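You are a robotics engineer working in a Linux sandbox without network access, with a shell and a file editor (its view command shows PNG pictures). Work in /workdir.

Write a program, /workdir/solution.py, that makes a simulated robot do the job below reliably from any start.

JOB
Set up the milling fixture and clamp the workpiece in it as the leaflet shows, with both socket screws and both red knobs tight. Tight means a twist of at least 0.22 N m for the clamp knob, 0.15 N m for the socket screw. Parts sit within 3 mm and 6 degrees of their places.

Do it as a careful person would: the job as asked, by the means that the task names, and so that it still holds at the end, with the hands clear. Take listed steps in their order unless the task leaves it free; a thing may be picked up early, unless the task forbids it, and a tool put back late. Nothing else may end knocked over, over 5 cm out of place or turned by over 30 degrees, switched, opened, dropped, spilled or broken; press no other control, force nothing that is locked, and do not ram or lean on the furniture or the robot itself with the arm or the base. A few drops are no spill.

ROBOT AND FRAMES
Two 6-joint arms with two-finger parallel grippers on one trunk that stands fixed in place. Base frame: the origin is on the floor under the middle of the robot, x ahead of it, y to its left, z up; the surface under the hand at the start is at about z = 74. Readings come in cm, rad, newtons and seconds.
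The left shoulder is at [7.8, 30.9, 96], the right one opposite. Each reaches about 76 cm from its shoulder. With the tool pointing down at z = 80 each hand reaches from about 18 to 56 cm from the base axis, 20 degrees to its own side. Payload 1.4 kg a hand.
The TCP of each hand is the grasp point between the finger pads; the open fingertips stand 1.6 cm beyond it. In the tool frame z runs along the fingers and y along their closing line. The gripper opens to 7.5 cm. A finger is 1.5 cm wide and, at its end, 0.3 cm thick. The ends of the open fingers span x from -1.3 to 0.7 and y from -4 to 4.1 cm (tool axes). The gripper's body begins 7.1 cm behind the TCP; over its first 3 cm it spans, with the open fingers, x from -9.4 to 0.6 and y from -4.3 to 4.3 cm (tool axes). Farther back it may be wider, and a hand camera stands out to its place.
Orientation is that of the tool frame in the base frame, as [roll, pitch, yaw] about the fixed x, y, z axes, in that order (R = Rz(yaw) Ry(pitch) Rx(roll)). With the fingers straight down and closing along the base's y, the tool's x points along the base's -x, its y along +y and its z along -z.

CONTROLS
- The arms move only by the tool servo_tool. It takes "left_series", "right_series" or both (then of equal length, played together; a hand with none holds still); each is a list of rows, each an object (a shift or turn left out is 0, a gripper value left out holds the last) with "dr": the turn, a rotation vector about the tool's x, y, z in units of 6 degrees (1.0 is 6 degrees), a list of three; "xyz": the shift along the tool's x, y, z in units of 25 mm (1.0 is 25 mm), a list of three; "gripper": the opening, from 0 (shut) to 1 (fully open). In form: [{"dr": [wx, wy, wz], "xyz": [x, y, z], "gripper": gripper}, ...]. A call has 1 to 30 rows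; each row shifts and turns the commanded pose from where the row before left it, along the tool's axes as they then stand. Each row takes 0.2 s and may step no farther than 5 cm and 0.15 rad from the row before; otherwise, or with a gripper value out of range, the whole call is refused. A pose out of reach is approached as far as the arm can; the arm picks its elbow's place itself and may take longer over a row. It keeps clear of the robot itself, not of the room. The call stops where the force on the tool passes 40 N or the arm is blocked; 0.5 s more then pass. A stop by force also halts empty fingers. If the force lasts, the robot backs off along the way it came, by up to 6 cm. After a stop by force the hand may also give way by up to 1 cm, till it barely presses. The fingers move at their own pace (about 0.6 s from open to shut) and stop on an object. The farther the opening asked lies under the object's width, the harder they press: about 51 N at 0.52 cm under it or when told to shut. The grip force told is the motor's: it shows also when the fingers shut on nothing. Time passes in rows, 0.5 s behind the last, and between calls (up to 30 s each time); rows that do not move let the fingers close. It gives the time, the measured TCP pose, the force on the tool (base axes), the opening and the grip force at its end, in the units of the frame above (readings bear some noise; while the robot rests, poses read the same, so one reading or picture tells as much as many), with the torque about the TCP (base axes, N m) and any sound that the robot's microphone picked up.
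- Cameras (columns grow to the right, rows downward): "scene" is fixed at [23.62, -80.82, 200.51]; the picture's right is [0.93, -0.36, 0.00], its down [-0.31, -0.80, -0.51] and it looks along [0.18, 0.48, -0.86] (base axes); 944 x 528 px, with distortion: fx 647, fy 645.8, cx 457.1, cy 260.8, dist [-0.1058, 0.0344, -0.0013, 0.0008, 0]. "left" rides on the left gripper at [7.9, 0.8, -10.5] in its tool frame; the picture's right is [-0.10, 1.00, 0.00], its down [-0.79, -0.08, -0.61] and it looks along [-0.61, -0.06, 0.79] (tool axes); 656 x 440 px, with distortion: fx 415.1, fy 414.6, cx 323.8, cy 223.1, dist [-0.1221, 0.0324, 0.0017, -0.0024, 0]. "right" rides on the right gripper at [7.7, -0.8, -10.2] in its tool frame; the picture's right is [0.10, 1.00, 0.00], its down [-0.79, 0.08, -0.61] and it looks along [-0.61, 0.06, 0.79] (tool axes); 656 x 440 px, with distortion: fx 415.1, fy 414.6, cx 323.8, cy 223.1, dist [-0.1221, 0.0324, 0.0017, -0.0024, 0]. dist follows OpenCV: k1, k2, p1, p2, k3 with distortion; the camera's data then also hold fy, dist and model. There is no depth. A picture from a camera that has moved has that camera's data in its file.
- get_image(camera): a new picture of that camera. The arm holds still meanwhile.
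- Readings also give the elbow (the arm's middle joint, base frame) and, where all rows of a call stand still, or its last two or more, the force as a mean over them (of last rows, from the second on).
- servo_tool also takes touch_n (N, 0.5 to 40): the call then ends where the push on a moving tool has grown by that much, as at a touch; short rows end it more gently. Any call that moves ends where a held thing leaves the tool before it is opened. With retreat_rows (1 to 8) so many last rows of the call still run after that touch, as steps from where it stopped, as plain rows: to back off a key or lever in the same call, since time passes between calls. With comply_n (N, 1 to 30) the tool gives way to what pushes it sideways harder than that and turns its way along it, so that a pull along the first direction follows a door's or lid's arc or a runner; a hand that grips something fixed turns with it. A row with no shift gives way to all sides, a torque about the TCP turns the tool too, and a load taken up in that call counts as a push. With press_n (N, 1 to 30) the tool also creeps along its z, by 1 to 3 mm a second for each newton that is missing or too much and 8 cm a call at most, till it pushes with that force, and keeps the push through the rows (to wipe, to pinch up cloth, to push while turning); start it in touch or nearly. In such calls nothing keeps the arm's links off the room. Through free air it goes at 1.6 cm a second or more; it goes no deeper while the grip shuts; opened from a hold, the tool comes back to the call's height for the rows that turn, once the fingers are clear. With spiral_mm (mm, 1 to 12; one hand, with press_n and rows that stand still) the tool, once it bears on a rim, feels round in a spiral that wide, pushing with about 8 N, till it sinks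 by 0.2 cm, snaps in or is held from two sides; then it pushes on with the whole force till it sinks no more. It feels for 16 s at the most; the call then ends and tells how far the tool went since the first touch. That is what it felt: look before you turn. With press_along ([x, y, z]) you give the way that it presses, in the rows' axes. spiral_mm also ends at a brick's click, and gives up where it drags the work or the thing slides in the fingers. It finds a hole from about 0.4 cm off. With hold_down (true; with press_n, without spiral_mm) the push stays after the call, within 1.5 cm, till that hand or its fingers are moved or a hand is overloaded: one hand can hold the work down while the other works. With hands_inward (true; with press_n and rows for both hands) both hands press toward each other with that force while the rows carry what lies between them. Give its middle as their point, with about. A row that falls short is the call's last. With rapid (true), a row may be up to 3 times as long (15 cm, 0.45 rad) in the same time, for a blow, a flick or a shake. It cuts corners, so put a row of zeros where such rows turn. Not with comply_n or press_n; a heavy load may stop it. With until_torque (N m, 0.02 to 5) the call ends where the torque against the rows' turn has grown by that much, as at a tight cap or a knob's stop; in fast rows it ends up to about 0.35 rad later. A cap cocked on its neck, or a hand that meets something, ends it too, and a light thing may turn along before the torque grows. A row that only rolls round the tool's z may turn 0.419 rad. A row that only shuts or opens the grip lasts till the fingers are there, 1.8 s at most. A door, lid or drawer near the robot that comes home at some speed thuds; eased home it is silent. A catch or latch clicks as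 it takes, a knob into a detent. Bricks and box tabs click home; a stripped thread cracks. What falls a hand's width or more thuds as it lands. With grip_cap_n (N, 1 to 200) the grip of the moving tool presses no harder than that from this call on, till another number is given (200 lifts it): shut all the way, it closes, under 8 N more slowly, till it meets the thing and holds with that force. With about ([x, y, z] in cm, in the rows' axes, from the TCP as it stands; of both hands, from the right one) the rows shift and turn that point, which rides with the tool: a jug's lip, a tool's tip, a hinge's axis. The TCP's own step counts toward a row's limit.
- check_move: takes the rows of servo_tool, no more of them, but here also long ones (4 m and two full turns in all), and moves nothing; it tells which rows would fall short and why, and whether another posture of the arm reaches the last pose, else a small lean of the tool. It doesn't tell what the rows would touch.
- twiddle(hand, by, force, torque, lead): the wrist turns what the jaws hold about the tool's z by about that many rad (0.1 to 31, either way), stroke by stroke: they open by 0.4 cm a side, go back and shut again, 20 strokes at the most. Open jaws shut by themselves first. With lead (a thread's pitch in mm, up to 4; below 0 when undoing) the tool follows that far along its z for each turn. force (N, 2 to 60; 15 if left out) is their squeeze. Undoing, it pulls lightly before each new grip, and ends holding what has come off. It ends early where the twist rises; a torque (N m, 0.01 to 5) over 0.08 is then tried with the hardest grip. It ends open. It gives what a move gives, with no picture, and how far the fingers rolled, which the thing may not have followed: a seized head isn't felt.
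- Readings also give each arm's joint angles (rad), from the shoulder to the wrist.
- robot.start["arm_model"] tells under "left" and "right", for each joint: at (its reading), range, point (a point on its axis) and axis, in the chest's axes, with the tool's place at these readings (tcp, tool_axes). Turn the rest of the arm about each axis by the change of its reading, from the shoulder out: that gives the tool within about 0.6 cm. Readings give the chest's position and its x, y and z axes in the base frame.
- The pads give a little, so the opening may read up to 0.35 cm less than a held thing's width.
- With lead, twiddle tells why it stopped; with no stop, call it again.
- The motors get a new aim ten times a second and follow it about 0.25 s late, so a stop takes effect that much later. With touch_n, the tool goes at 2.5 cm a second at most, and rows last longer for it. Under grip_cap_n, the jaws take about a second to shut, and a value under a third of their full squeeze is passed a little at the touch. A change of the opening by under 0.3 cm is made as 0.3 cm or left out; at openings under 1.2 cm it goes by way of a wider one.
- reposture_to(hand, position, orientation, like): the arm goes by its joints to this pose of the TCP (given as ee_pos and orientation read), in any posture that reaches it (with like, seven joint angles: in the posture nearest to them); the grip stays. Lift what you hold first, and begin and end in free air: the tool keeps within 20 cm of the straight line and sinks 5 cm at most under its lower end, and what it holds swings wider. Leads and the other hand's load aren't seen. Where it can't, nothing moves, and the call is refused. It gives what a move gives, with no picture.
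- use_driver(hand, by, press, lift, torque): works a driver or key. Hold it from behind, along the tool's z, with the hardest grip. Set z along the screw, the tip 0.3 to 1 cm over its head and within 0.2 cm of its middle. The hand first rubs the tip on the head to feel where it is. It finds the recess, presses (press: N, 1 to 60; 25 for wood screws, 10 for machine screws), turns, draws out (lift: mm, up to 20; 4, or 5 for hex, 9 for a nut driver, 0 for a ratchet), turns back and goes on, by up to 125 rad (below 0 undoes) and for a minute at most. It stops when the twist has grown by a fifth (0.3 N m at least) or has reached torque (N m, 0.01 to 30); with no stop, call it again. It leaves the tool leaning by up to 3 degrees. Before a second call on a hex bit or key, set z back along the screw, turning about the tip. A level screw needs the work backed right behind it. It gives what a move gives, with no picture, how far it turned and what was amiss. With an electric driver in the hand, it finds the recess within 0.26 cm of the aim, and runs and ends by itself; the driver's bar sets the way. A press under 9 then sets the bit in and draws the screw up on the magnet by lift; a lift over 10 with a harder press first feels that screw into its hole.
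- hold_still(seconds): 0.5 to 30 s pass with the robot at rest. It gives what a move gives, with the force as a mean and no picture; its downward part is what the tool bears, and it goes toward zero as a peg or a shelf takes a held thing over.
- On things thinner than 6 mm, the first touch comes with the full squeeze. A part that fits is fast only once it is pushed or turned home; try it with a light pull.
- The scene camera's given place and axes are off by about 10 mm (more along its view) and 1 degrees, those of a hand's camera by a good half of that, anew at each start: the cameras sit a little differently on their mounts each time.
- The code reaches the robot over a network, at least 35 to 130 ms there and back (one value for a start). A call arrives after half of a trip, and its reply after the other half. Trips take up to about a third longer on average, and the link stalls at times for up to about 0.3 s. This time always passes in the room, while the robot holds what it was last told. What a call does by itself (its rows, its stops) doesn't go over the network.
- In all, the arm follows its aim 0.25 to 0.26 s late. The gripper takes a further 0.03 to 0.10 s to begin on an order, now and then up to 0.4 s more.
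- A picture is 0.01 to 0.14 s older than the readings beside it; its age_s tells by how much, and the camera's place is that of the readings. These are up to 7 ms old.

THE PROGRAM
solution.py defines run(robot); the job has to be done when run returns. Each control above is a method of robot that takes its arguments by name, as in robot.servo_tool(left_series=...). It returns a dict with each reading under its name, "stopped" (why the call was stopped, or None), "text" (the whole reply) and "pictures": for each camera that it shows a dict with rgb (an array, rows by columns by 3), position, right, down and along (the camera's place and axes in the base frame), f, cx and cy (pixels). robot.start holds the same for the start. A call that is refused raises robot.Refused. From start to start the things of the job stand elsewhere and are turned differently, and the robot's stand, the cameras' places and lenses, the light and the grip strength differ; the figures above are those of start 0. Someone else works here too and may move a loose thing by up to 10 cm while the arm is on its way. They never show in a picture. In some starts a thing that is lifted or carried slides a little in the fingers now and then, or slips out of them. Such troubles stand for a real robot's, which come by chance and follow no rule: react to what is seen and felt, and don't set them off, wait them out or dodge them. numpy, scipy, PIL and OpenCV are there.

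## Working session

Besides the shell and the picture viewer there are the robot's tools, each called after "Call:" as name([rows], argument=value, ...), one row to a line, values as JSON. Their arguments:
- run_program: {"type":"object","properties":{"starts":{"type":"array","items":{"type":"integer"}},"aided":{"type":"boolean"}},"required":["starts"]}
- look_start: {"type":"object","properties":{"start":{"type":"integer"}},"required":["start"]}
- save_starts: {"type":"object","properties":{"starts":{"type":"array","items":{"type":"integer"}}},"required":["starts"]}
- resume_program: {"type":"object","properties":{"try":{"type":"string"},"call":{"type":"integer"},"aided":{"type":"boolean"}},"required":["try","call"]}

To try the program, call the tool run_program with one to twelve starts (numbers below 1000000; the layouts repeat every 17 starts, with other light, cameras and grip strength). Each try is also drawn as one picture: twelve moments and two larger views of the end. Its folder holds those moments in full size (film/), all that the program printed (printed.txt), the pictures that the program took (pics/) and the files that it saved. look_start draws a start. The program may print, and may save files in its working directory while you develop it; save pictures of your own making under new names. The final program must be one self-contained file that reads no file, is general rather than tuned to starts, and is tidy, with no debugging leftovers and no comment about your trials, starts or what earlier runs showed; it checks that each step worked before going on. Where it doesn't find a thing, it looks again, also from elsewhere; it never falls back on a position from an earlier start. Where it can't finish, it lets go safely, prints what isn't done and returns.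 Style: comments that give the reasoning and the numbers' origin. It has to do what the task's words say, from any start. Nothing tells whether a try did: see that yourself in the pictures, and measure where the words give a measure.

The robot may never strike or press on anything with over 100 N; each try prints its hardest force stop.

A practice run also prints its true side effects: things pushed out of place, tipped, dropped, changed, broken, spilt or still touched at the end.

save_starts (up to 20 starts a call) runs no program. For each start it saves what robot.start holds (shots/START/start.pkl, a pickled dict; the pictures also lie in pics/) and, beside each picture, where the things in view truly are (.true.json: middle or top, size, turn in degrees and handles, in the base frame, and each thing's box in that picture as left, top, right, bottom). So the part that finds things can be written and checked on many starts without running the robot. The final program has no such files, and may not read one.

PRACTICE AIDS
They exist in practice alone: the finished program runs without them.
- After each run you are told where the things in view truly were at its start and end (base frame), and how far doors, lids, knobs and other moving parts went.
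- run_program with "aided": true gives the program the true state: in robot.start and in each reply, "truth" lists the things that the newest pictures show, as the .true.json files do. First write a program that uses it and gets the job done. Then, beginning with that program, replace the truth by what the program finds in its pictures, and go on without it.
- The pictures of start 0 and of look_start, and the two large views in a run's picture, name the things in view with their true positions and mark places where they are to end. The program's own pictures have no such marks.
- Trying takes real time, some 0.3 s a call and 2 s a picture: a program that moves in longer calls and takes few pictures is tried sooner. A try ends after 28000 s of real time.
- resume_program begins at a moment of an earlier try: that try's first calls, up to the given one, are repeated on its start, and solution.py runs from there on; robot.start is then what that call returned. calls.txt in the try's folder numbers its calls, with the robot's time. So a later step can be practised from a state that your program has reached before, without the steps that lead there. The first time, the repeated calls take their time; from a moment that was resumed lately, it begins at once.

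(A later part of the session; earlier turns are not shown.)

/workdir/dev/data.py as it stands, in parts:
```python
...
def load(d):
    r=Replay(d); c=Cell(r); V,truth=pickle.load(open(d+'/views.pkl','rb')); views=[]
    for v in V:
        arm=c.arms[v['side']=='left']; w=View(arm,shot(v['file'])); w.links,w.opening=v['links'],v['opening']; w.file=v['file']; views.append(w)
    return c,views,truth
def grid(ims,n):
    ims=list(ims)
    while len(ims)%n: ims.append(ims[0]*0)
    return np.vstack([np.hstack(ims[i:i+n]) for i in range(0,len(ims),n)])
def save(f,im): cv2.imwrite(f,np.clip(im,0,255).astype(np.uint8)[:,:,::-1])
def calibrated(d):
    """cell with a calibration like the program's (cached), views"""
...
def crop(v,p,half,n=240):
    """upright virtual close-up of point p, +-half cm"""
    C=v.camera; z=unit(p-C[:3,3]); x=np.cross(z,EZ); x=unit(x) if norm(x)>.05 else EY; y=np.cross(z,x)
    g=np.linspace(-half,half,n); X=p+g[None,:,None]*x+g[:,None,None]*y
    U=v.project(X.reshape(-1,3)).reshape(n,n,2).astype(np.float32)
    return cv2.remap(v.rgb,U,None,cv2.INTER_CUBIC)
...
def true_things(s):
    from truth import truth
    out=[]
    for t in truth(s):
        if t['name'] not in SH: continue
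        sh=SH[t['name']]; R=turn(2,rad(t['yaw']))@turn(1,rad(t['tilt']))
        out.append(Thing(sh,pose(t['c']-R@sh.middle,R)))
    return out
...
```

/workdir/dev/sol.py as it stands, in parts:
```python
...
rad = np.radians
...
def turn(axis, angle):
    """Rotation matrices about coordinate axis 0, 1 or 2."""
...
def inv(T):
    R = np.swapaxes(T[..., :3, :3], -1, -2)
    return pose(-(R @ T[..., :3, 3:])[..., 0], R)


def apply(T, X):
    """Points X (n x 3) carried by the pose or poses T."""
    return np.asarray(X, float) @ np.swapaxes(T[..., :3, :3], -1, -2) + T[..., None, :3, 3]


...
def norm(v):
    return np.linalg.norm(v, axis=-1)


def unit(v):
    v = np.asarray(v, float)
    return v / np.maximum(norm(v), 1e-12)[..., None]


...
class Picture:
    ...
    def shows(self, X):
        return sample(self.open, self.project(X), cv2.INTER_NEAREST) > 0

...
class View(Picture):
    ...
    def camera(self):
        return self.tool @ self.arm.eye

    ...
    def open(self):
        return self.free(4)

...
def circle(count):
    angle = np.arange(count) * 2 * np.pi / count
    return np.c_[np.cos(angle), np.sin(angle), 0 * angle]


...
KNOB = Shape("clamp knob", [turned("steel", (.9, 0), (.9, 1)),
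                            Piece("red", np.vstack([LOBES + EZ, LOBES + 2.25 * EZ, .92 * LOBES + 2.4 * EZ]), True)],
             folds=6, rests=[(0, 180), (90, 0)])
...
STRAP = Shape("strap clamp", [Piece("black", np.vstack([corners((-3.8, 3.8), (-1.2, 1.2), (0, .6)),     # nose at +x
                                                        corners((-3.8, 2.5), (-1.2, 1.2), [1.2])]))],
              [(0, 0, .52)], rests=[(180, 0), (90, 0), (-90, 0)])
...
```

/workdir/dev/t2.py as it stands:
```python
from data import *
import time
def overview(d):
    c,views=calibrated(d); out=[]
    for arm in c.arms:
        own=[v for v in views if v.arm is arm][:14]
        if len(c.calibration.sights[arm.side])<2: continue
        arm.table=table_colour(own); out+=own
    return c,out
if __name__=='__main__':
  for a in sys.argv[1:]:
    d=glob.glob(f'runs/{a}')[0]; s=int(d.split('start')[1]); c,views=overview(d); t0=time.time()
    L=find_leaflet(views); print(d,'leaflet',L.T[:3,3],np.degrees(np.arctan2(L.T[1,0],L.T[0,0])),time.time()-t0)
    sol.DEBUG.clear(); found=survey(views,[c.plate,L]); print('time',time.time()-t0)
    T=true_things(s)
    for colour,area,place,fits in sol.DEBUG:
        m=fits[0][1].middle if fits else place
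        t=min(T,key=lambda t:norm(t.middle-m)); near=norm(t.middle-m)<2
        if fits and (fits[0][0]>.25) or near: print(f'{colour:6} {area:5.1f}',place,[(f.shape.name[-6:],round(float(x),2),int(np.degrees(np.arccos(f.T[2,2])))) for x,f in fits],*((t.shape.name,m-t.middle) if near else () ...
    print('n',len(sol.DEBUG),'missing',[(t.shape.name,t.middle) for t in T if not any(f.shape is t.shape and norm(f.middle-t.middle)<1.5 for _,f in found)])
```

```bash
cd /workdir && cat dev/src/70_plan.py dev/src/72_grips.py dev/src/75_cell.py
```

```text
# --------------------------------------------------------------------------- keeping clear

def arm_balls(arm, q, hand):
    """Middles and radii of balls that fill the hand and the arm, for joint angles q (n x 6)."""
    joints = apply(arm.stand, arm.chain.joints(q))
    share = np.array([0, .25, .5, .75, 1])[:, None]
    forearm = joints[:, 1:2] * (1 - share) + joints[:, 2:3] * share
    return (np.concatenate([apply(arm.tool(q), hand[:, :3]), forearm], 1),
            np.r_[hand[:, 3], [5.] * len(share)])


def clearance(X, radii, things, floor=TABLE, enough=3.):
    """The least room (cm, up to `enough`) that each set of balls X (n x m x 3) has."""
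    room = np.minimum((X[..., 2] - radii).min(1) - floor, enough)
    reach = radii + enough
    low, high = (X - reach[:, None]).min((0, 1)), (X + reach[:, None]).max((0, 1))
    under = X[..., 2] - reach
    for thing in things:
        points = apply(thing.T, thing.shape.points)
        a, b = points.min(0), points.max(0)
        if (a < high).all() and (b > low).all():
            i, j = np.nonzero((under < b[2]) & (abs(X[..., 0] - (a[0] + b[0]) / 2) < reach + (b[0] - a[0]) / 2)
                              & (abs(X[..., 1] - (a[1] + b[1]) / 2) < reach + (b[1] - a[1]) / 2))
            np.minimum.at(room, i, thing.distance(X[i, j]) - radii[j])
    return room


def route(arm, start, goal, room_at, margin=1.5):
    """Joint angles from start to goal: up, across no higher than need be, and down; or None.

    `room_at(q)` gives the clearance. Near the two ends the way may be as tight as they are.
    """
    span = max(abs(goal - start).max() / .1, norm(arm.tool(goal)[:3, 3] - arm.tool(start)[:3, 3]) / 1.5)
    share = np.linspace(0, 1, int(span) + 2)
    level_way = start + share[:, None] * (goal - start)
    ends = room_at(level_way[[0, -1]]) - .1
    needed = np.minimum(margin, np.minimum(ends[0] + .4 * share * span, ends[1] + .4 * (1 - share) * span))
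    rises = np.r_[np.arange(-9, 12, 1.5), 12:31:3]
    grid = arm.chain.raised(level_way[:, None], rises)
    free = room_at(grid.reshape(-1, 6)).reshape(grid.shape[:2]) >= needed[:, None]
    free &= (arm.slack(grid) > .03) | (rises >= 0)
    # The cheapest chain of free cells; within a column it may climb while the cells are free.
    cost, came = np.where(rises == 0, 0, np.inf), []
    for column in free:
        stretch = np.where(column, np.cumsum(~column), np.nan)
        total = np.where(stretch[:, None] == stretch, cost + .3 * abs(rises[:, None] - rises), np.inf)
        cost = total.min(1) + .5 * rises
        came.append(total.argmin(1))
    chain = [list(rises).index(0)]
    if np.isinf(cost[chain[0]]):
        return None
    for before in came[::-1]:
        chain.insert(0, before[chain[0]])
    height = arm.tool(level_way)[:, 2, 3]
    z = height + np.maximum(rises[chain[:-1]], rises[chain[1:]])
    z = np.minimum(np.maximum.accumulate(z), np.maximum.accumulate(z[::-1])[::-1])     # no dips
    way = arm.chain.raised(level_way, z - height)
    up, down = (arm.chain.raised(level_way[k], np.linspace(0, z[k] - height[k], int((z[k] - height[k]) / 1.5) + 2))
                for k in (0, -1))
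    if ((room_at(way) < needed - .3).any() or arm.slack(way).min() < min(arm.slack(level_way).min(), .02) - .005
            or any(room_at(leg).min() < min(end, margin) - .15 for leg, end in zip((up, down), ends))):
        return None
    return np.vstack([up[1:], thinned(way), down[::-1][1:]])


def thinned(path, tolerance=.006):
    """The path without the points that lie about on the way between their neighbours."""
    if len(path) < 3:
        return path[1:]
    off = abs(path - np.linspace(path[0], path[-1], len(path))).max(1)
    worst = off.argmax()
    if off[worst] < tolerance:
        return path[-1:]
    return np.vstack([thinned(path[:worst + 1], tolerance), thinned(path[worst:], tolerance)])


# --------------------------------------------------------------------------- ways to hold a part

class Grips:
    """Ways to pinch a shape across one width: tool poses in the shape's frame, and their costs.

    The pads close along the y axis of `frame` and touch the shape within the ranges `x` and
    `z` there. The wider the touch is spread, the better the grip resists twisting.
    """

    def __init__(self, shape, width, x, z, frame=np.eye(4), grams=0, extra=0):
        self.shape, self.width = shape, width
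        touch = corners(np.linspace(*x, int((x[1] - x[0]) / .2) + 1), [0], np.linspace(*z, 13))
        anchors = corners(np.linspace(*x, int((x[1] - x[0]) / 1.6) // 2 * 2 + 3)[1:-1], [0], [max(np.mean(z), z[1] - .8)])
        steepest = 180 if len(shape.rests) > 1 and shape.folds in (0, 6) else 66
        R = turn(1, rad(np.arange(-steepest, min(steepest + 1, 180), 6.))) @ DOWN
        if shape.folds == 1:
            R = np.concatenate([R, turn(2, np.pi) @ R])
        # The anchor lies on the finger's last 1.3 cm.
        spots = corners((-.5, -.25, 0, .25, .5) if x[1] == x[0] else (-.4, 0, .4), [0], (1.45, 1.3, 1.1, .9, .6, .3))
        poses = (pose(anchors[:, None, None], R[:, None]) @ pose(-spots)).reshape(-1, 4, 4)
        on = apply(inv(poses), touch)
        inside = np.min([1.6 - on[..., 2], on[..., 2] + 1, FINGER_EDGE - on[..., 0], (on[..., 0] - on[..., 2] + 2.3) * .7], 0)
        weight = np.clip(inside / .3, 0, 1) + 1e-6
        middle = weight @ touch / weight.sum(1)[:, None]
        spread = np.sqrt((weight * norm(touch - middle[:, None]) ** 2).sum(1) / weight.sum(1))
        hanging = abs(apply(frame, middle)[:, :2]).max(1)
        cost = extra + (.5 + (.03 + grams / 1500) * hanging) / (spread + .05) + 1 - np.minimum(weight.sum(1) / 12, 1)
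        good = (spread > .09) & (weight.sum(1) > 3)
        self.poses, self.costs = frame @ poses[good], cost[good]


ACROSS = turn(2, np.pi / 2)
ALL_GRIPS = [*(Grips(shape, 1.6, (0, 0), (1.2, 2.4)) for shape in (BUTTON, PIN, BALL)),
             Grips(POST, 1.6, (0, 0), (1.2, 4.2)), Grips(PIN, 1, (0, 0), (2.4, 3.4), extra=2),
             Grips(SCREW, 1.3, (0, 0), (2.2, 3)), Grips(WASHER, 2.2, (0, 0), (0, .8)),
             Grips(KNOB, 3.2, (-.8, .8), (1, 2.3)), Grips(STRAP, 2.4, (-3.8, 3.8), (0, 1.2)),
             Grips(BLOCK, 2.4, (-3, 3), (0, 1.6)), Grips(BLOCK, 6, (-1.2, 1.2), (0, 1.6), pose(R=ACROSS)),
             Grips(WORKPIECE, 5.6, (-5.6, 5.6), (0, 1.8), grams=280)]
GRIPS = {shape: [grips for grips in ALL_GRIPS if grips.shape is shape] for shape in EXPECTED}


def twins(shape, T):
    """The poses that look like T. For a round thing that lies, the two with its y axis level."""
    if shape.folds or abs(T[2, 2]) > .9:
        count = shape.folds or 24
        return T @ pose(R=turn(2, np.arange(count) * 2 * np.pi / count))
    return T @ pose(R=turn(2, np.arctan2(T[2, 1], T[2, 0]) + np.array([0, np.pi])))


def cramp(arm, tools, balls, things):
    """The cost of too little room. The fingertips may come close to what lies flat under them."""
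    X, radii = arm_balls(arm, arm.angles(tools), balls)
    tips = np.r_[balls[:, 2] > .9, np.zeros(len(radii) - len(balls), bool)]
    body = clearance(X[:, ~tips], radii[~tips], things, TABLE, 1.)
    under = clearance(X[:, tips], radii[tips], things, TABLE, .4)
    beside = clearance(X[:, tips] + .3 * EZ, radii[tips], things, TABLE, .7)
    room = np.minimum(body + .15, beside + .3)
    return np.where((np.minimum(body, under) > .04) & (beside > .12), 1.5 * (1 / np.maximum(room, .1) - 1) + .05 / np.maximum(under, .04), np.inf)


def stances(arm, grips, T, gape, things, rises=(0, 2.), among=slice(None)):
    """For each grip, the least cost of holding the part at T, and the twin of T that has it.

    The hand must have room there and `rises` over it, with the fingers up to `gape` wider
    than the part. The cost is infinite where it hasn't, and grows near limits and obstacles.
    """
    copies = twins(grips.shape, T)
    tools = copies[:, None] @ grips.poses[among]
    balls = hand_balls(min(grips.width + gape, FULL_OPENING), grips.width)
    low = (tools[0, :, 2, :3] @ balls[:, :3].T - balls[:, 3]).min(1) + tools[0, :, 2, 3] - TABLE
    cost = np.full(tools.shape[:2], np.inf)
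    twin, grip = np.nonzero((abs(tools[..., 2, 1]) < .21) & ((low > .04) | (abs(T[2, 2]) < .9)))
    slack = np.min([arm.slack(arm.angles(shifted(tools[twin, grip], rise * EZ))) for rise in rises], 0)
    cost[twin, grip] = np.where(slack > .04, .12 / np.maximum(slack, .04), np.inf)
    # Clearance takes the longest to work out: each grip's twins are tried best first, till one has room.
    best, chosen, every = np.full(cost.shape[1], np.inf), np.zeros(cost.shape[1], int), np.arange(cost.shape[1])
    for twin in cost.argsort(0):
        grip = np.nonzero(cost[twin, every] < best - .5)[0]
        if len(grip):
            twin = twin[grip]
            total = cost[twin, grip] + np.max([cramp(arm, shifted(tools[twin, grip], rise * EZ), balls, things)
                                               for rise in rises], 0)
            better = total < best[grip]
            best[grip[better]], chosen[grip[better]] = total[better], twin[better]
    return best, copies[chosen]


# The places, in the leaflet's order. Heights: the collars stand 1.2 cm high and carry the
# workpiece (1.8 cm), on which the straps (1.2 cm) and then the washers (0.8 cm) lie.
def seats(shape, places, z, yaws=(0, 0)):
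    return [Thing(shape, pose(level(place, z), turn(2, rad(yaw)))) for place, yaw in zip(places, yaws)]


STEPS = [seats(BLOCK, [TAPPED_HOLES.mean(0)], 0, [90]),
         seats(SCREW, TAPPED_HOLES, -.6),
         seats(PIN, PIN_HOLES, -1.2) + seats(BUTTON, BUTTON_HOLES, -1.2),
         seats(BALL, BALL_HOLES, -1.2) + seats(POST, POST_HOLES, -1.2),
         seats(WORKPIECE, [(0, 0)], 1.2, [90]),
         seats(STRAP, STUDS, 3, [-90, 90]),
         seats(WASHER, STUDS, 4.2),
         seats(KNOB, STUDS, 5)]


# --------------------------------------------------------------------------- the two arms at the table

class Cell:
    """The arms and what is known of their surroundings; moves them and takes pictures."""

    def __init__(self, robot):
        self.robot = robot
        self.random = np.random.default_rng(0)
        self.arms = [Arm(robot, side) for side in ("right", "left")]
        self.calibration = Calibration(self.arms)
        self.lens = {arm.side: View(arm, robot.start["pictures"][arm.side]) for arm in self.arms}
        self.plate = Thing(PLATE, pose())
        self.things = []
        self.surveyed = False
        self.working = None                 # the arm that is out over the table

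    def other(self, arm):
        return self.arms[arm is self.arms[0]]

    def obstacles(self, arm, without=()):
        fixed = [Thing(TRUNK, arm.stand), Thing(UNSEEN, arm.stand) if not self.surveyed else self.plate]
        return fixed + [thing for thing in self.things if thing not in without and thing is not arm.held]

    def body(self, arm):
        """An arm as an obstacle for the other one."""
        middles = np.linspace(*apply(arm.stand, arm.chain.joints(arm.q))[1:3], 4)
        pieces = [block("black", *zip(p - 5, p + 5)) for p in middles]
        return [Thing(Shape("arm", pieces), pose()), Thing(HAND, arm.tool())]

    def room(self, arm, q, opening=None, without=()):
        """Clearance of the arm, with what it holds, at joint angles q (n x 6)."""
        balls = hand_balls(arm.opening if opening is None else opening)
        if arm.held:
            balls = np.vstack([balls, np.pad(apply(arm.grasp, arm.held.shape.skin), ((0, 0), (0, 1)))])
        return clearance(*arm_balls(arm, q, balls), self.obstacles(arm, without) + self.body(self.other(arm)))

    def travel(self, arm, goal, without=()):
        room_at = lambda q: self.room(arm, q, without=without)
        way = route(arm, arm.goal, goal, room_at)
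        for _ in range(40 if way is None else 0):
            via = arm.chain.raised((arm.goal + goal) / 2 + self.random.normal(0, .35, 6), 8.)
            if arm.slack(via) > .1 and room_at(via[None])[0] > 2:
                legs = [route(arm, *ends, room_at) for ends in ((arm.goal, via), (via, goal))]
                if all(leg is not None for leg in legs):
                    way = np.vstack(legs)
                    break
        if way is None:
            raise Trouble("no free way for the arm")
        if arm.follow(way):
            raise Trouble("the arm was stopped on its way")
        arm.resync()

    def park(self, arm):
        """Put the hand beside the robot, where it is in nobody's way."""
        heading = 1.15 * arm.out
        place = arm.chain.base + 27 * np.array([np.cos(heading), np.sin(heading), 0]) + 4 * EZ
        self.travel(arm, arm.chain.angles(pose(place, attitude(heading, 0))))

    def go(self, arm, goal, without=()):
        """Travel, after the other arm has made room."""
        if self.working is not arm:
            if self.working:
                self.park(self.working)
            self.working = arm
        self.travel(arm, goal, without)

    def viewpoints(self, arm, targets, distances, tilts, count=1500):
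        """Random safe joint angles from which the camera faces one of the targets."""
        between = lambda low, high: self.random.uniform(low, high, count)
        target = targets[self.random.integers(len(targets), size=count)]
        outward = target - apply(arm.stand, [arm.chain.base])
        R = attitude(np.arctan2(outward[:, 1], outward[:, 0]) + between(-.9, .9), between(*tilts), between(-1.3, 1.3))
        # The fingers cover the picture's lower half, so the target is put into the upper one.
        sight = unit(np.c_[between(-.25, .25), between(-.35, -.05), np.ones(count)]) * between(*distances)[:, None]
        sight = apply(arm.eye, sight)
        q = arm.angles(pose(target - (R @ sight[..., None])[..., 0], R))
        q = q[(arm.slack(q) > .1) & (q[:, 2] > .35)]
        things = self.obstacles(arm)
        return q[clearance(*arm_balls(arm, q, hand_balls(arm.opening)), things) > 2] if len(q) else q

    def sees(self, arm, q, X):
        """Which points the camera would have in its picture, beside the fingers (n x m)."""
        lens = self.lens[arm.side]
        lens.opening = arm.opening
        return sample(lens.free(25), lens.pixels(apply(inv(arm.tool(q) @ arm.eye), X)), cv2.INTER_NEAREST) > 0

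    def tour(self, arm, stops):
        """Take a picture at each of the joint angles, always going to the nearest next."""
        stops, views = list(stops), []
        while stops:
            self.go(arm, stops.pop(int(np.argmin([abs(q - arm.goal).max() for q in stops]))))
            views.append(arm.look())
        return views

    def overview(self, arm, times=2):
        """Pictures that show every spot on the arm's half of the table several times."""
        spots = apply(arm.stand, corners(np.arange(22, 82, 3), arm.out * np.arange(-6, 72, 3), [74]))
        spots = spots[norm(spots - apply(arm.stand, [arm.chain.base])) < 84]
        q = self.viewpoints(arm, spots, (28, 46), (-.6, .3), 4000)
        sight = (arm.tool(q) @ arm.eye)[:, None, :3, 3] - spots
        shown = self.sees(arm, q, spots) & (norm(sight) < 56) & (unit(sight)[..., 2] > .6)
        wanted, stops = np.full(len(spots), times), []
        while (shown @ wanted).max() > 5:
            best = (shown @ wanted).argmax()
            stops.append(q[best])
            wanted = np.maximum(wanted - shown[best], 0)
            shown[abs(q - q[best]).max(1) < .25] = False
        return self.tour(arm, stops)

    def learn_from(self, view):
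        """Add a picture to the calibration, if the plate is found in it by its holes."""
        camera = match_holes(view)
        if camera is not None:
            camera, information, good, share = fit_plate(view, camera, view.free(12), (6, 6, 5, 4, 3, 3, 2, 2, 2))
            if good > 90 and share > .55:
                self.calibration.add(view, camera, information)
                return True
        return False

    def calibrate(self, arm, wanted=12):
        """Look at the plate from postures as different as can be."""
        edges = plate_edges()[0][::4]
        for _ in range(3):
            known = [arm.true(links) for links, _, _ in self.calibration.sights[arm.side]]
            missing = max(wanted - len(known), 8 - sum(q[1:4].sum() < 3.1 for q in known))
            if missing <= 0:
                return
            q = self.viewpoints(arm, level(HOLES[2:6]), (20, 38), (-.2, .8), 5000)
            q = q[self.sees(arm, q, edges).mean(1) > .7]
            stops = []
            for _ in range(missing):
                stops.append(q[norm(q[:, None] - np.array(known + stops + [arm.goal])).min(1).argmax()])
            for view in self.tour(arm, stops):
                self.learn_from(view)
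            self.calibration.solve()
        if len(self.calibration.sights[arm.side]) < wanted // 2:
            raise Trouble("the plate can't be seen well enough")

    def get_bearings(self):
        """Take the overview and calibrate both arms; gives the overview's pictures."""
        for arm in sorted(self.arms, key=lambda arm: -arm.out * arm.tool()[1, 3]):
            arm.grip(FULL_OPENING)
            self.park(arm)
        views = []
        for arm in self.arms:
            own = self.overview(arm)
            self.calibration.tips[arm.side] = fingertip_pixels(own)
            if not sum(self.learn_from(view) for view in own) + len(views):
                raise Trouble("the plate isn't found")
            self.calibration.solve()
            self.calibrate(arm)
            views += own
        return views
```

```bash
cd /workdir && cat dev/rec.py dev/data.py dev/truth.py dev/mock.py dev/e4.py; ls dev runs
```

```text
import pickle, time
np.set_printoptions(precision=2, suppress=True, linewidth=200)
class Rec:
    """dev only: logs replies"""
    def __init__(self, robot):
        self.r=robot; self.Refused=robot.Refused; self.start=robot.start; self.log=[]; self.last=robot.start
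    def __getattr__(self, name):
        if name.startswith('__') or name in ('r','log'): raise AttributeError(name)
        def call(**k):
            try: x=getattr(self.r,name)(**k)
            except self.Refused as e:
                self.log.append((name,k,'REFUSED '+str(e))); print('REFUSED',name,e); raise
            y={a:b for a,b in x.items() if a!='pictures'}
            y['pictures']={c:{a:b for a,b in p.items() if a!='rgb'} for c,p in (x.get('pictures') or {}).items()}
            self.log.append((name,k,y))
            if 't' in x: self.last=x
            self.reply=x
            return x
        return call
    def dump(self): pickle.dump((dict(self.start),self.log),open('log.pkl','wb'))
from replay import *
import json
from sol import *
import sol
np.set_printoptions(precision=2, suppress=True, linewidth=200)
def shot(f):
    j=json.load(open(f[:-4]+'.json')); j['rgb']=cv2.imread(f)[:,:,::-1].copy(); return j
def load(d):
    r=Replay(d); c=Cell(r); V,truth=pickle.load(open(d+'/views.pkl','rb')); views=[]
    for v in V:
        arm=c.arms[v['side']=='left']; w=View(arm,shot(v['file'])); w.links,w.opening=v['links'],v['opening']; w.file=v['file']; views.append(w)
    return c,views,truth
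def grid(ims,n):
    ims=list(ims)
    while len(ims)%n: ims.append(ims[0]*0)
    return np.vstack([np.hstack(ims[i:i+n]) for i in range(0,len(ims),n)])
def save(f,im): cv2.imwrite(f,np.clip(im,0,255).astype(np.uint8)[:,:,::-1])
def calibrated(d):
    """cell with a calibration like the program's (cached), views"""
    c,views,truth=load(d); f=d+'/cal.pkl'
    if os.path.exists(f):
        c.calibration.sights,c.calibration.tips,c.calibration.values=pickle.load(open(f,'rb')); c.calibration.misses(c.calibration.values)
    else:
        for arm in c.arms:
            own=[v for v in views if v.arm is arm]
            if len(own)<8: continue
            c.calibration.tips[arm.side]=fingertip_pixels(own[:13])
            for v in own[:26]:
                if len(c.calibration.sights[arm.side])<13: c.learn_from(v)
            c.calibration.solve()
        pickle.dump((c.calibration.sights,c.calibration.tips,c.calibration.values),open(f,'wb'))
    return c,views
def crop(v,p,half,n=240):
    """upright virtual close-up of point p, +-half cm"""
    C=v.camera; z=unit(p-C[:3,3]); x=np.cross(z,EZ); x=unit(x) if norm(x)>.05 else EY; y=np.cross(z,x)
    g=np.linspace(-half,half,n); X=p+g[None,:,None]*x+g[:,None,None]*y
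    U=v.project(X.reshape(-1,3)).reshape(n,n,2).astype(np.float32)
    return cv2.remap(v.rgb,U,None,cv2.INTER_CUBIC)
SH={'rest button':BUTTON,'heel post':POST,'shoulder pin':PIN,'tooling ball':BALL,'socket screw':SCREW,'thick washer':WASHER,'clamp knob':KNOB,'setting block':BLOCK,'aluminum workpiece':WORKPIECE,'strap clamp':STRAP,'plug block':PLUG_BLOCK,'key block':KEY_BLOCK,'yellow hex key':KEY}
def true_things(s):
    from truth import truth
    out=[]
    for t in truth(s):
        if t['name'] not in SH: continue
        sh=SH[t['name']]; R=turn(2,rad(t['yaw']))@turn(1,rad(t['tilt']))
        out.append(Thing(sh,pose(t['c']-R@sh.middle,R)))
    return out
def overlay(v,camera,things,p,half,n=240,gamma=.7,others=()):
    z=unit(p-camera[:3,3]); x=np.cross(z,EZ); x=unit(x) if norm(x)>.05 else EY; y=np.cross(z,x)
    g=np.linspace(-half,half,n); X=p+g[None,:,None]*x+g[:,None,None]*y
    U=v.pixels(apply(inv(camera),X.reshape(-1,3))).reshape(n,n,2).astype(np.float32)
    im=(255*(cv2.remap(v.rgb,U,None,cv2.INTER_CUBIC)/255.)**gamma).astype(np.uint8)
    for t in things:
        X=shown_edges(v,t,others)[0]-camera[:3,3]; X=X/(X@z)[:,None]*norm(p-camera[:3,3])
        for a,b in np.c_[X@x,X@y]: 
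            i,j=int(round((b/half+1)*(n-1)/2)),int(round((a/half+1)*(n-1)/2))
            if 0<=i<n-1 and 0<=j<n-1: im[i:i+2,j:j+2]=(255,0,255)
    return im
import json,glob,pickle,numpy as np
ORIGIN={0:(47,-5),1:(47,5),2:(42,-15),3:(52,-10),4:(42,-10),5:(42,-5),6:(52,-5),7:(47,-10),8:(47,-15),9:(52,0),10:(47,-5),11:(47,5),12:(52,-10),14:(52,-10),13:(42,-5),15:(42,0),16:(47,0)}
def truth(s):
    s%=17; T={}
    for f in glob.glob(f'/workdir/shots/{s}/pics/*.true.json'):
        for t in json.load(open(f))['things']: T[t['name'],tuple(np.round(t['centre']))]=t
    for f in glob.glob(f'/workdir/runs/01[123]_start{s}/views.pkl'):
        for t in pickle.load(open(f,'rb'))[1]:
            if not any(k[0]==t['name'] and np.linalg.norm(np.array(k[1])-t['centre'])<1.5 for k in T): T[t['name'],tuple(np.round(t['centre']))]=t
    o=np.r_[ORIGIN[s],76]-[.2,0,0]
    return [dict(name=t['name'],c=(np.array(t['centre'])-o).round(2).tolist(),size=t['size'],yaw=t['yaw'],tilt=t['tilt']) for t in T.values()]
if __name__=='__main__':
    import sys
    for t in truth(int(sys.argv[1])): print(t)
"""Kinematic stand-in for the robot: no pictures, no contact."""
from data import *
class Mock:
    class Refused(Exception): pass
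    def __init__(self,s):
        self.start=pickle.load(open(f'/workdir/shots/{s}/start.pkl','rb')); st=self.start
        self.ch={h:Chain(st['arm_model'][h],np.array(st['chest position'])) for h in ('left','right')}
        self.T={h:pose(st[h+'_ee_pos'],Rotation.from_euler('xyz',st[h+'_orientation']).as_matrix()) for h in self.ch}
        self.q={h:self.ch[h].angles(self.T[h]) for h in self.ch}; self.open={h:7.5 for h in self.ch}; self.t=0; self.n=0
        self.eye={h:inv(self.T[h])@camera_pose(st['pictures'][h]) for h in self.ch}
    def slide(self,h):
        ch=self.ch[h]; a=ch.angles(self.T[h]); lev=ch.levers(self.q[h]); D=DRAG+DRAG_PER_LEVER*abs(lev); a=a+SAG_PER_LEVER*lev
        assert ch.slack(ch.angles(self.T[h]))>-.003,('limit',ch.angles(self.T[h]))
        self.q[h]=np.clip(self.q[h],a-D,a+D)
    def reply(self):
        r={'t':self.t,'stopped':None,'text':''}; self.n+=1
        for h in self.ch:
            T=self.ch[h].tool(self.q[h])
            r.update({h+'_ee_pos':T[:3,3],h+'_orientation':Rotation.from_matrix(T[:3,:3]).as_euler('xyz'),h+'_opening':self.open[h],h+'_grasp_force':0,h+'_ft_force':[0,0,0],h+'_wrist_torque':[0,0,0],h+'_joint angles':[0]*7})
        return r
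    def servo_tool(self,**k):
        for h in self.ch:
            rows=k.get(h+'_series',[]); assert len(rows)<=30
            for row in rows:
                d=np.array(row.get('xyz',[0,0,0]))*2.5; w=np.array(row.get('dr',[0,0,0]))*rad(6); assert norm(d)<=5 and norm(w)<=.15
                self.T[h]=self.T[h]@pose(d,rot(w)); self.slide(h); self.t+=.2
                if 'gripper' in row: self.open[h]=7.5*row['gripper']
        self.t+=.6
        return self.reply()
    def hold_still(self,seconds): self.t+=seconds; return self.reply()
    def reposture_to(self,hand,position,orientation,like=None):
        self.T[hand]=pose(position,Rotation.from_euler('xyz',orientation).as_matrix()); self.slide(hand); self.t+=.7; return self.reply()
    def get_image(self,camera):
        C=self.ch[camera].tool(self.q[camera])@self.eye[camera]
        return {'pictures':{camera:dict(self.start['pictures'][camera],position=C[:3,3],right=C[:3,0],down=C[:3,1],along=C[:3,2])}}
TRUTH=[('rest button', [-7.4, 15.7, -0.8], [1.6, 1.6, 2.4], -60.0, 0), ('rest button', [-14.8, 0.1, -0.8], [1.6, 1.6, 2.4], -71.0, 0), ('shoulder pin', [4.2, 22.1, -0.1], [1.6, 1.6, 3.9], 135.0, 0), ('shoulder pin', [10.1, 10.7, -0.1], [1.6, 1.6, 3.9], -131.0, 0), ('heel post', [-14.6, 24.0, 0.1], [1.6, 1.6, 4.2], 145.0, 0), ('heel post', [-16.2, 30.4, 0.1], [1.6, 1.6, 4.2], 138.0, 0), ('tooling ball', [-15.7, 34.4, 0.1], [1.6, 1.6, 4.2], -30.0, 0), ('aluminum workpiece', [15.0, 20.6, -1.1], [11.2, 5.6, 1.8], 119.0, 0), ('strap clamp', [-8.8, -20.5, -1.4], [7.6, 2.4, 1.2], 158.0, 0), ('thick washer', [17.2, -11.8, -1.6], [2.2, 2.2, 0.8], -102.0, 0), ('strap clamp', [-13.3, 6.6, -1.4], [7.6, 2.4, 1.2], -154.0, 0), ('setting block', [0.3, -20.1, -1.2], [6.0, 2.4, 1.6], 166.0, 0), ('clamp knob', [-15.1, -50.3, -0.8], [3.6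, 3.6, 2.4], 159.0, 0), ('clamp knob', [-9.1, -11.6, -0.8], [3.6, 3.6, 2.4], 87.0, 0), ('socket screw', [4.1, -53.5, -1.5], [1.3, 1.3, 3.0], -103.0, 81), ('socket screw', [13.6, -3.8, -1.5], [1.3, 1.3, 3.0], -49.0, 81), ('thick washer', [-2.2, -32.6, -1.6], [2.2, 2.2, 0.8], -120.0, 0), ('yellow hex key', [9.3, -38.0, 3.5], [7.2, 1.8, 10.0], -20.0, 0), ('key block', [11.0, -33.3, -0.5], [17.0, 5.0, 3.0], -110.0, 0), ('plug block', [-6.5, 30.0, -1.0], [18.0, 8.8, 2.0], -90.0, 0), ('milling fixture leaflet', [38.4, 4.6, 11.3], [42.0, 19.3, 26.5], -104.0, 0)]
def run(robot):
    robot=Rec(robot)
    try:
        c=Cell(robot)
        views=c.get_bearings()
        c.surveyed=True
        for n,p,s,yaw,tilt in TRUTH:
            h=np.array(s)/2+.3
            if 'screw' in n: h=np.array([1.8,1.8,.9])
            c.things.append(Thing(Shape(n,[block('black',*zip(-h,h))]),pose(p,turn(2,rad(yaw)))))
        edges = plate_edges()[0][::4]
        seen=set()
        for arm in c.arms[::-1]:
            targets=[np.array(p) for n,p,s,yaw,tilt in TRUTH[:17] if (p[1]>0)==(arm.out>0)]+[np.array([0,7.8*arm.out,4.])]
            stops=[]
            for p in targets:
                q=c.viewpoints(arm,p[None],(12,17),(-.7,1.0),6000)
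                if not len(q): continue
                d=unit((arm.tool(q)@arm.eye)[:,:3,3]-p)
                pick=[d[:,2].argmin(),d[:,2].argmax()]
                pick.append(norm(d[:,None]-d[pick]).min(1).argmax())
                stops+=list(q[pick])
            for v in c.tour(arm,stops): pass
            for hole,tilt in ((0,.5),(3,.3),(7,.8)):
                p=level(HOLES[hole],9); o=p-apply(arm.stand,[arm.chain.base])[0]
                T=pose(p,attitude(np.arctan2(o[1],o[0]),tilt)); q=arm.angles(T)
                if arm.slack(q)<.05: continue
                c.go(arm,q); t=robot.last['t']; n=len(robot.log)
                arm.settle(T); print(arm.side,hole,len(robot.log)-n,round(robot.last['t']-t,1),gap(arm.tool(),T)*[10,10,10,1e3,1e3,1e3])
                arm.look(); print('   rest',gap(arm.tool(),T)*[10,10,10,1e3,1e3,1e3])
    except Exception as e: print(repr(e))
    finally: robot.dump()
dev:
D.pkl
D2.pkl
D3.pkl
an1.py
an2.py
ba.py
build.sh
c1.py
c2.py
c3.py
c4.py
c5.py
c6.py
c7.py
c8.py
data.py
e1.py
e2.py
e3.py
e4.py
getviews.py
kid.py
kid2.py
kid3.py
kid4.py
lib0.py
lib1.py
mock.py
pl.py
pose.py
rec.py
replay.py
sights.pkl
sights2.pkl
sol.py
src
t1.py
t2.py
t3.py
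t4.py
t5.py
t6.py
tip.py
tips.pkl
truth.py
u.py

runs:
002_start0
003_start0
004_start0
004_start1
005_start0
006_start0
006_start1
006_start6
007_start0
008_start0
008_start9
009_start0
009_start9
010_start0
011_start0
012_start1
012_start10
012_start11
012_start12
012_start2
012_start3
012_start4
012_start5
012_start6
012_start7
012_start8
012_start9
013_start1
013_start10
013_start14
014_start9
```

View /workdir/start0/pics/000_scene.png

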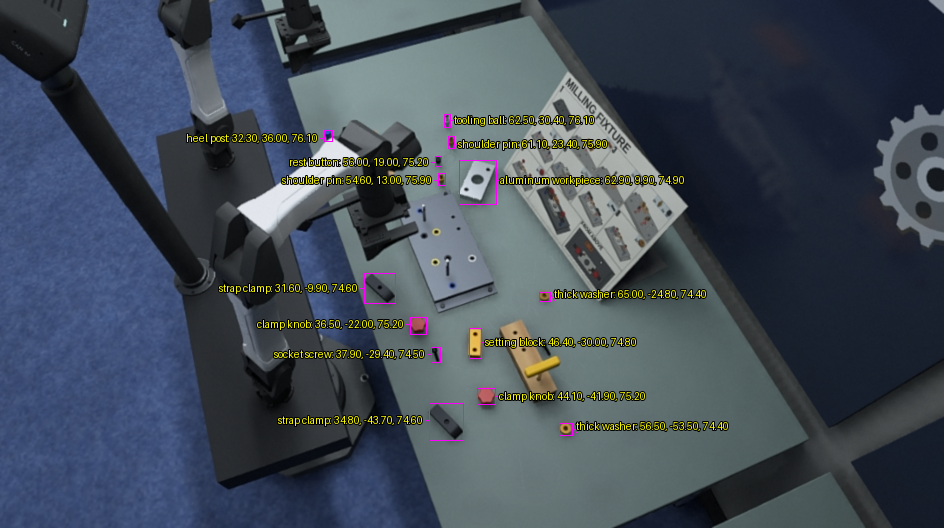

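```bash
cd /workdir && cat dev/t6.py dev/replay.py dev/getviews.py; cat dev/t4.py; ls runs/014_start9 | head; python3 - <<'E'
import pickle
st=pickle.load(open('shots/9/start.pkl','rb'))
print(st.keys())
for k in ('left',): print(st['arm_model'][k]['range'])
E
```

```text
from t2 import *
import collections
c,views=calibrated('runs/014_start9')
for arm in c.arms: arm.table=table_colour([v for v in views if v.arm is arm][:14])
ims=[]; things=true_things(9); res=collections.defaultdict(list); done=collections.Counter()
for t in things[:17]:
    p=t.middle; oth=[o for o in things if o is not t]+[c.plate]
    if t.shape is SCREW:
        t=identify(views,[SCREW],p,4,[c.plate])[0][1]; p=t.middle
    for v in views:
        d=v.camera[:3,3]-p
        if not(norm(d)<23 and v.shows(p+t.shape.radius*.7*circle(8)).mean()>.8 and apply(inv(v.camera),[p])[0,2]>0): continue
        F=facing(v,p); x,u=best_match([v],t.shape,[about(p,turn(2,rad(a)))@t.T for a in ((0,) if t.shape not in(KNOB,SCREW) else range(-30,30,4))],.8,oth,F,0)
        fr=np.zeros((6,4)); fr[:3,:2]=F[:,:2]*.5; fr[5,2]=.05; fr[:3,3]=F[:,2]*.01
        sh=refine(v,u,fr,oth)
        if x<.25: continue
        X,at,n,L=shown_edges(v,u,in_front(v,u,oth)); Y=apply(inv(u.T),X); out=np.sign(((at-v.project([u.middle]))*n).sum(1))
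        if done[t.shape]<3 and unit(d)[2]<.9 and t.shape in (KNOB,STRAP,WORKPIECE,SCREW): ims.append(overlay(v,v.camera,[u],u.middle,t.shape.radius+.2,380,others=oth)); done[t.shape]+=1
        for g,img in ((1,v.image),(2,cv2.GaussianBlur((v.rgb/255.).astype(np.float32)**2.2*255,(0,0),.7))):
            off,h=find_edges(img,at,n,np.zeros((len(X),3)),3)
            side=abs(n@unit(v.project([u.middle+u.T[:3,2]])[0]-v.project([u.middle])[0]))<.3
            k=side&(h>6)&(abs(off)<2.5)
            for r in np.unique(norm(Y[:,:2]).round(1)) if not t.shape.folds else ():
                m=k&(norm(Y[:,:2]).round(1)==r)
                if m.sum()>3 and abs(out[m].mean())<.7: res[t.shape.name[-6:],float(r),g].append((np.median((off*out)[m&(out*n[:,0]>0)])+np.median((off*out)[m&(out*n[:,0]<0)]))/2*norm(d)/415)
for k in sorted(res):
    if k[2]==1: print(k[:2],len(res[k]),f'{np.nanmedian(res[k]):+.3f} sd {np.nanstd(res[k]):.3f}  linear {np.nanmedian(res[k[:2]+(2,)]):+.3f}')
save('v/a.png',grid(ims,4))
import sys; sys.path.insert(0,'/workdir/dev')
import pickle, glob, cv2, numpy as np, runpy, os, types
class End(BaseException): pass
class Replay:
    class Refused(Exception): pass
    def __init__(self,d,strict=True):
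        self.d=d; self.start,self.log=pickle.load(open(d+'/log.pkl','rb')); self.i=0; self.strict=strict; self.file=None
        self.files=[f for f in sorted(glob.glob(d+'/pics/*.png'),key=lambda f:int(os.path.basename(f).split('_')[0])) if not os.path.basename(f).startswith('000_')]; self.k=0
    def __getattr__(self,name):
        if name.startswith('__'): raise AttributeError(name)
        def call(**k):
            if self.i>=len(self.log): raise End()
            n,kk,y=self.log[self.i]; self.i+=1
            if n!=name: raise End(f'diverged at call {self.i}: {name} vs {n}')
            if isinstance(y,str): raise self.Refused(y)
            y=dict(y)
            if name=='get_image':
                self.file=self.files[self.k]; self.k+=1
                y['pictures']={c:dict(p,rgb=cv2.imread(self.file)[:,:,::-1].copy()) for c,p in y['pictures'].items()}
            return y
        return call
def module(path):
    m=types.ModuleType('prog'); sys.modules['prog']=m; exec(compile(open(path).read(),path,'exec'),m.__dict__); return m
from replay import *
import traceback
for d in sys.argv[1:]:
    m=module(d+'/solution.py'); r=Replay(d); V=[]
    m.Rec.dump=lambda s:None
    old=m.Arm.look
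    def look(self):
        v=old(self); V.append(dict(side=self.side,aim=self.aim,reading=self.reading,links=v.links,opening=v.opening,file=r.file)); return v
    m.Arm.look=look
    try: m.run(r)
    except End as e: print('end',e)
    except m.Trouble as e:
        tb=e.__traceback__
        while tb.tb_next: tb=tb.tb_next
        L=tb.tb_frame.f_locals; c,arm=L['self'],L['arm']
        q=np.linspace(arm.goal,L['goal'],9); print(d,e,c.room(arm,q),(np.linalg.inv(arm.stand)@arm.tool(q))[:,0,3])
    truth={}
    for n,k,y in r.log:
        for t in (y.get('truth') or []) if not isinstance(y,str) else []: truth[t['name'],tuple(np.round(t['centre'],0))]=t
    pickle.dump((V,list(truth.values())),open(d+'/views.pkl','wb')); print(d,len(V),len(truth))
from data import *
from truth import ORIGIN
import time
for g in GRIPS.values(): print([(x.shape.name[-6:],len(x.poses),round(x.costs.min(),2)) for x in g],end=' ')
print()
class R: pass
for s in map(int,sys.argv[1:]):
    r=R(); r.start=pickle.load(open(f'shots/{s}/start.pkl','rb')); c=Cell(r); c.surveyed=True
    for arm in c.arms: arm.stand=pose([-ORIGIN[s][0]+.2,-ORIGIN[s][1],-76])
    c.things=true_things(s); t0=time.time(); out=[]
    for step in STEPS:
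        for seat in step:
            best=[]
            loose=[t for t in c.things if t.shape is seat.shape and not hasattr(t,'done')]
            for arm in c.arms:
                for g in GRIPS[seat.shape]:
                    T=shifted(seat.T,.6*EZ*(seat.shape is SCREW)+.3*EZ*(seat.shape is WASHER))
                    put,_=stances(arm,g,T,.6,c.obstacles(arm),(0,2,4) if seat.T[2,3]>1 else (0,2))
                    for t in loose:
                        take,_=stances(arm,g,t.T,1.4,c.obstacles(arm,[t]))
                        k=(take+put+g.costs).argmin()
                        best.append(((take+put+g.costs)[k],arm.side[0],t,np.degrees(np.arccos(-g.poses[k][2,2]))*np.sign(g.poses[k][2,0]*-1),take.min(),put.min()))
            if best:
                b=min(best,key=lambda x:(x[0],x[4])); c.things.remove(b[2])
                out.append((f'{seat.shape.name[-5:]} {b[1]}{b[3]:.0f} {b[0]:.1f}' if b[0]>7 else '') if b[0]<1e9 else f'{seat.shape.name[-5:].upper()} {min(x[4] for x in best if x[2] is b[2]):.1f}/{min(x[5] for x in best):.1f}')
            seat.done=1; c.things.append(seat)
    print(s,f'{time.time()-t0:.0f}s',' | '.join(filter(None,out)),flush=True)
cal.pkl
calls.txt
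film
film.png
log.pkl
pics
printed.txt
solution.py
views.pkl
dict_keys(['stopped', 'text', 't', 'left_ee_pos', 'left_orientation', 'left_ft_force', 'left_wrist_torque', 'left_opening', 'left_grasp_force', 'left_joint angles', 'left_elbow', 'right_ee_pos', 'right_orientation', 'right_ft_force', 'right_wrist_torque', 'right_opening', 'right_grasp_force', 'right_joint angles', 'right_elbow', 'chest position', 'chest axes', 'pictures', 'arm_model'])
[[-2.58309, 3.01942], [-1.53589, 2.05949], [0.0, 0.0], [0.03491, 3.05433], [-1.53589, 1.53589], [0.03491, 3.10669], [-2.05949, 2.05949]]
```

```bash
cd /workdir && python3 - <<'E'
import re
s=open('dev/data.py').read()
s=s.replace("R=turn(2,rad(t['yaw']))@turn(1,rad(t['tilt']))","R=turn(2,rad(t['yaw']+180*(sh is STRAP)))@turn(1,rad(t['tilt']))")
open('dev/data.py','w').write(s)
E
cat > dev/t7.py <<'E'
from data import *
c,views=calibrated('runs/014_start9')
things=true_things(9); ims=[]
for t in things:
    if t.shape not in (KNOB,STRAP): continue
    p=t.middle; L=[]
    for v in views:
        d=v.camera[:3,3]-p
        if norm(d)<20 and v.shows(p+t.shape.radius*.7*circle(8)).mean()>.9 and apply(inv(v.camera),[p])[0,2]>0: L.append((unit(d)[2],v))
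    L.sort(key=lambda x:x[0])
    for e,v in (L[0],L[-1]):
        im=crop(v,p,t.shape.radius+.1,400); im=(255*(im/255.)**.6).astype(np.uint8)
        cv2.putText(im,f'{np.degrees(np.arcsin(e)):.0f} d{norm(v.camera[:3,3]-p):.1f} h{t.shape.radius+.1:.2f}',(5,15),0,.5,(255,255,0)); ims.append(im)
save('v/a.png',grid(ims,4))
E
python3 dev/t7.py && echo ok
```

```text
ok
```

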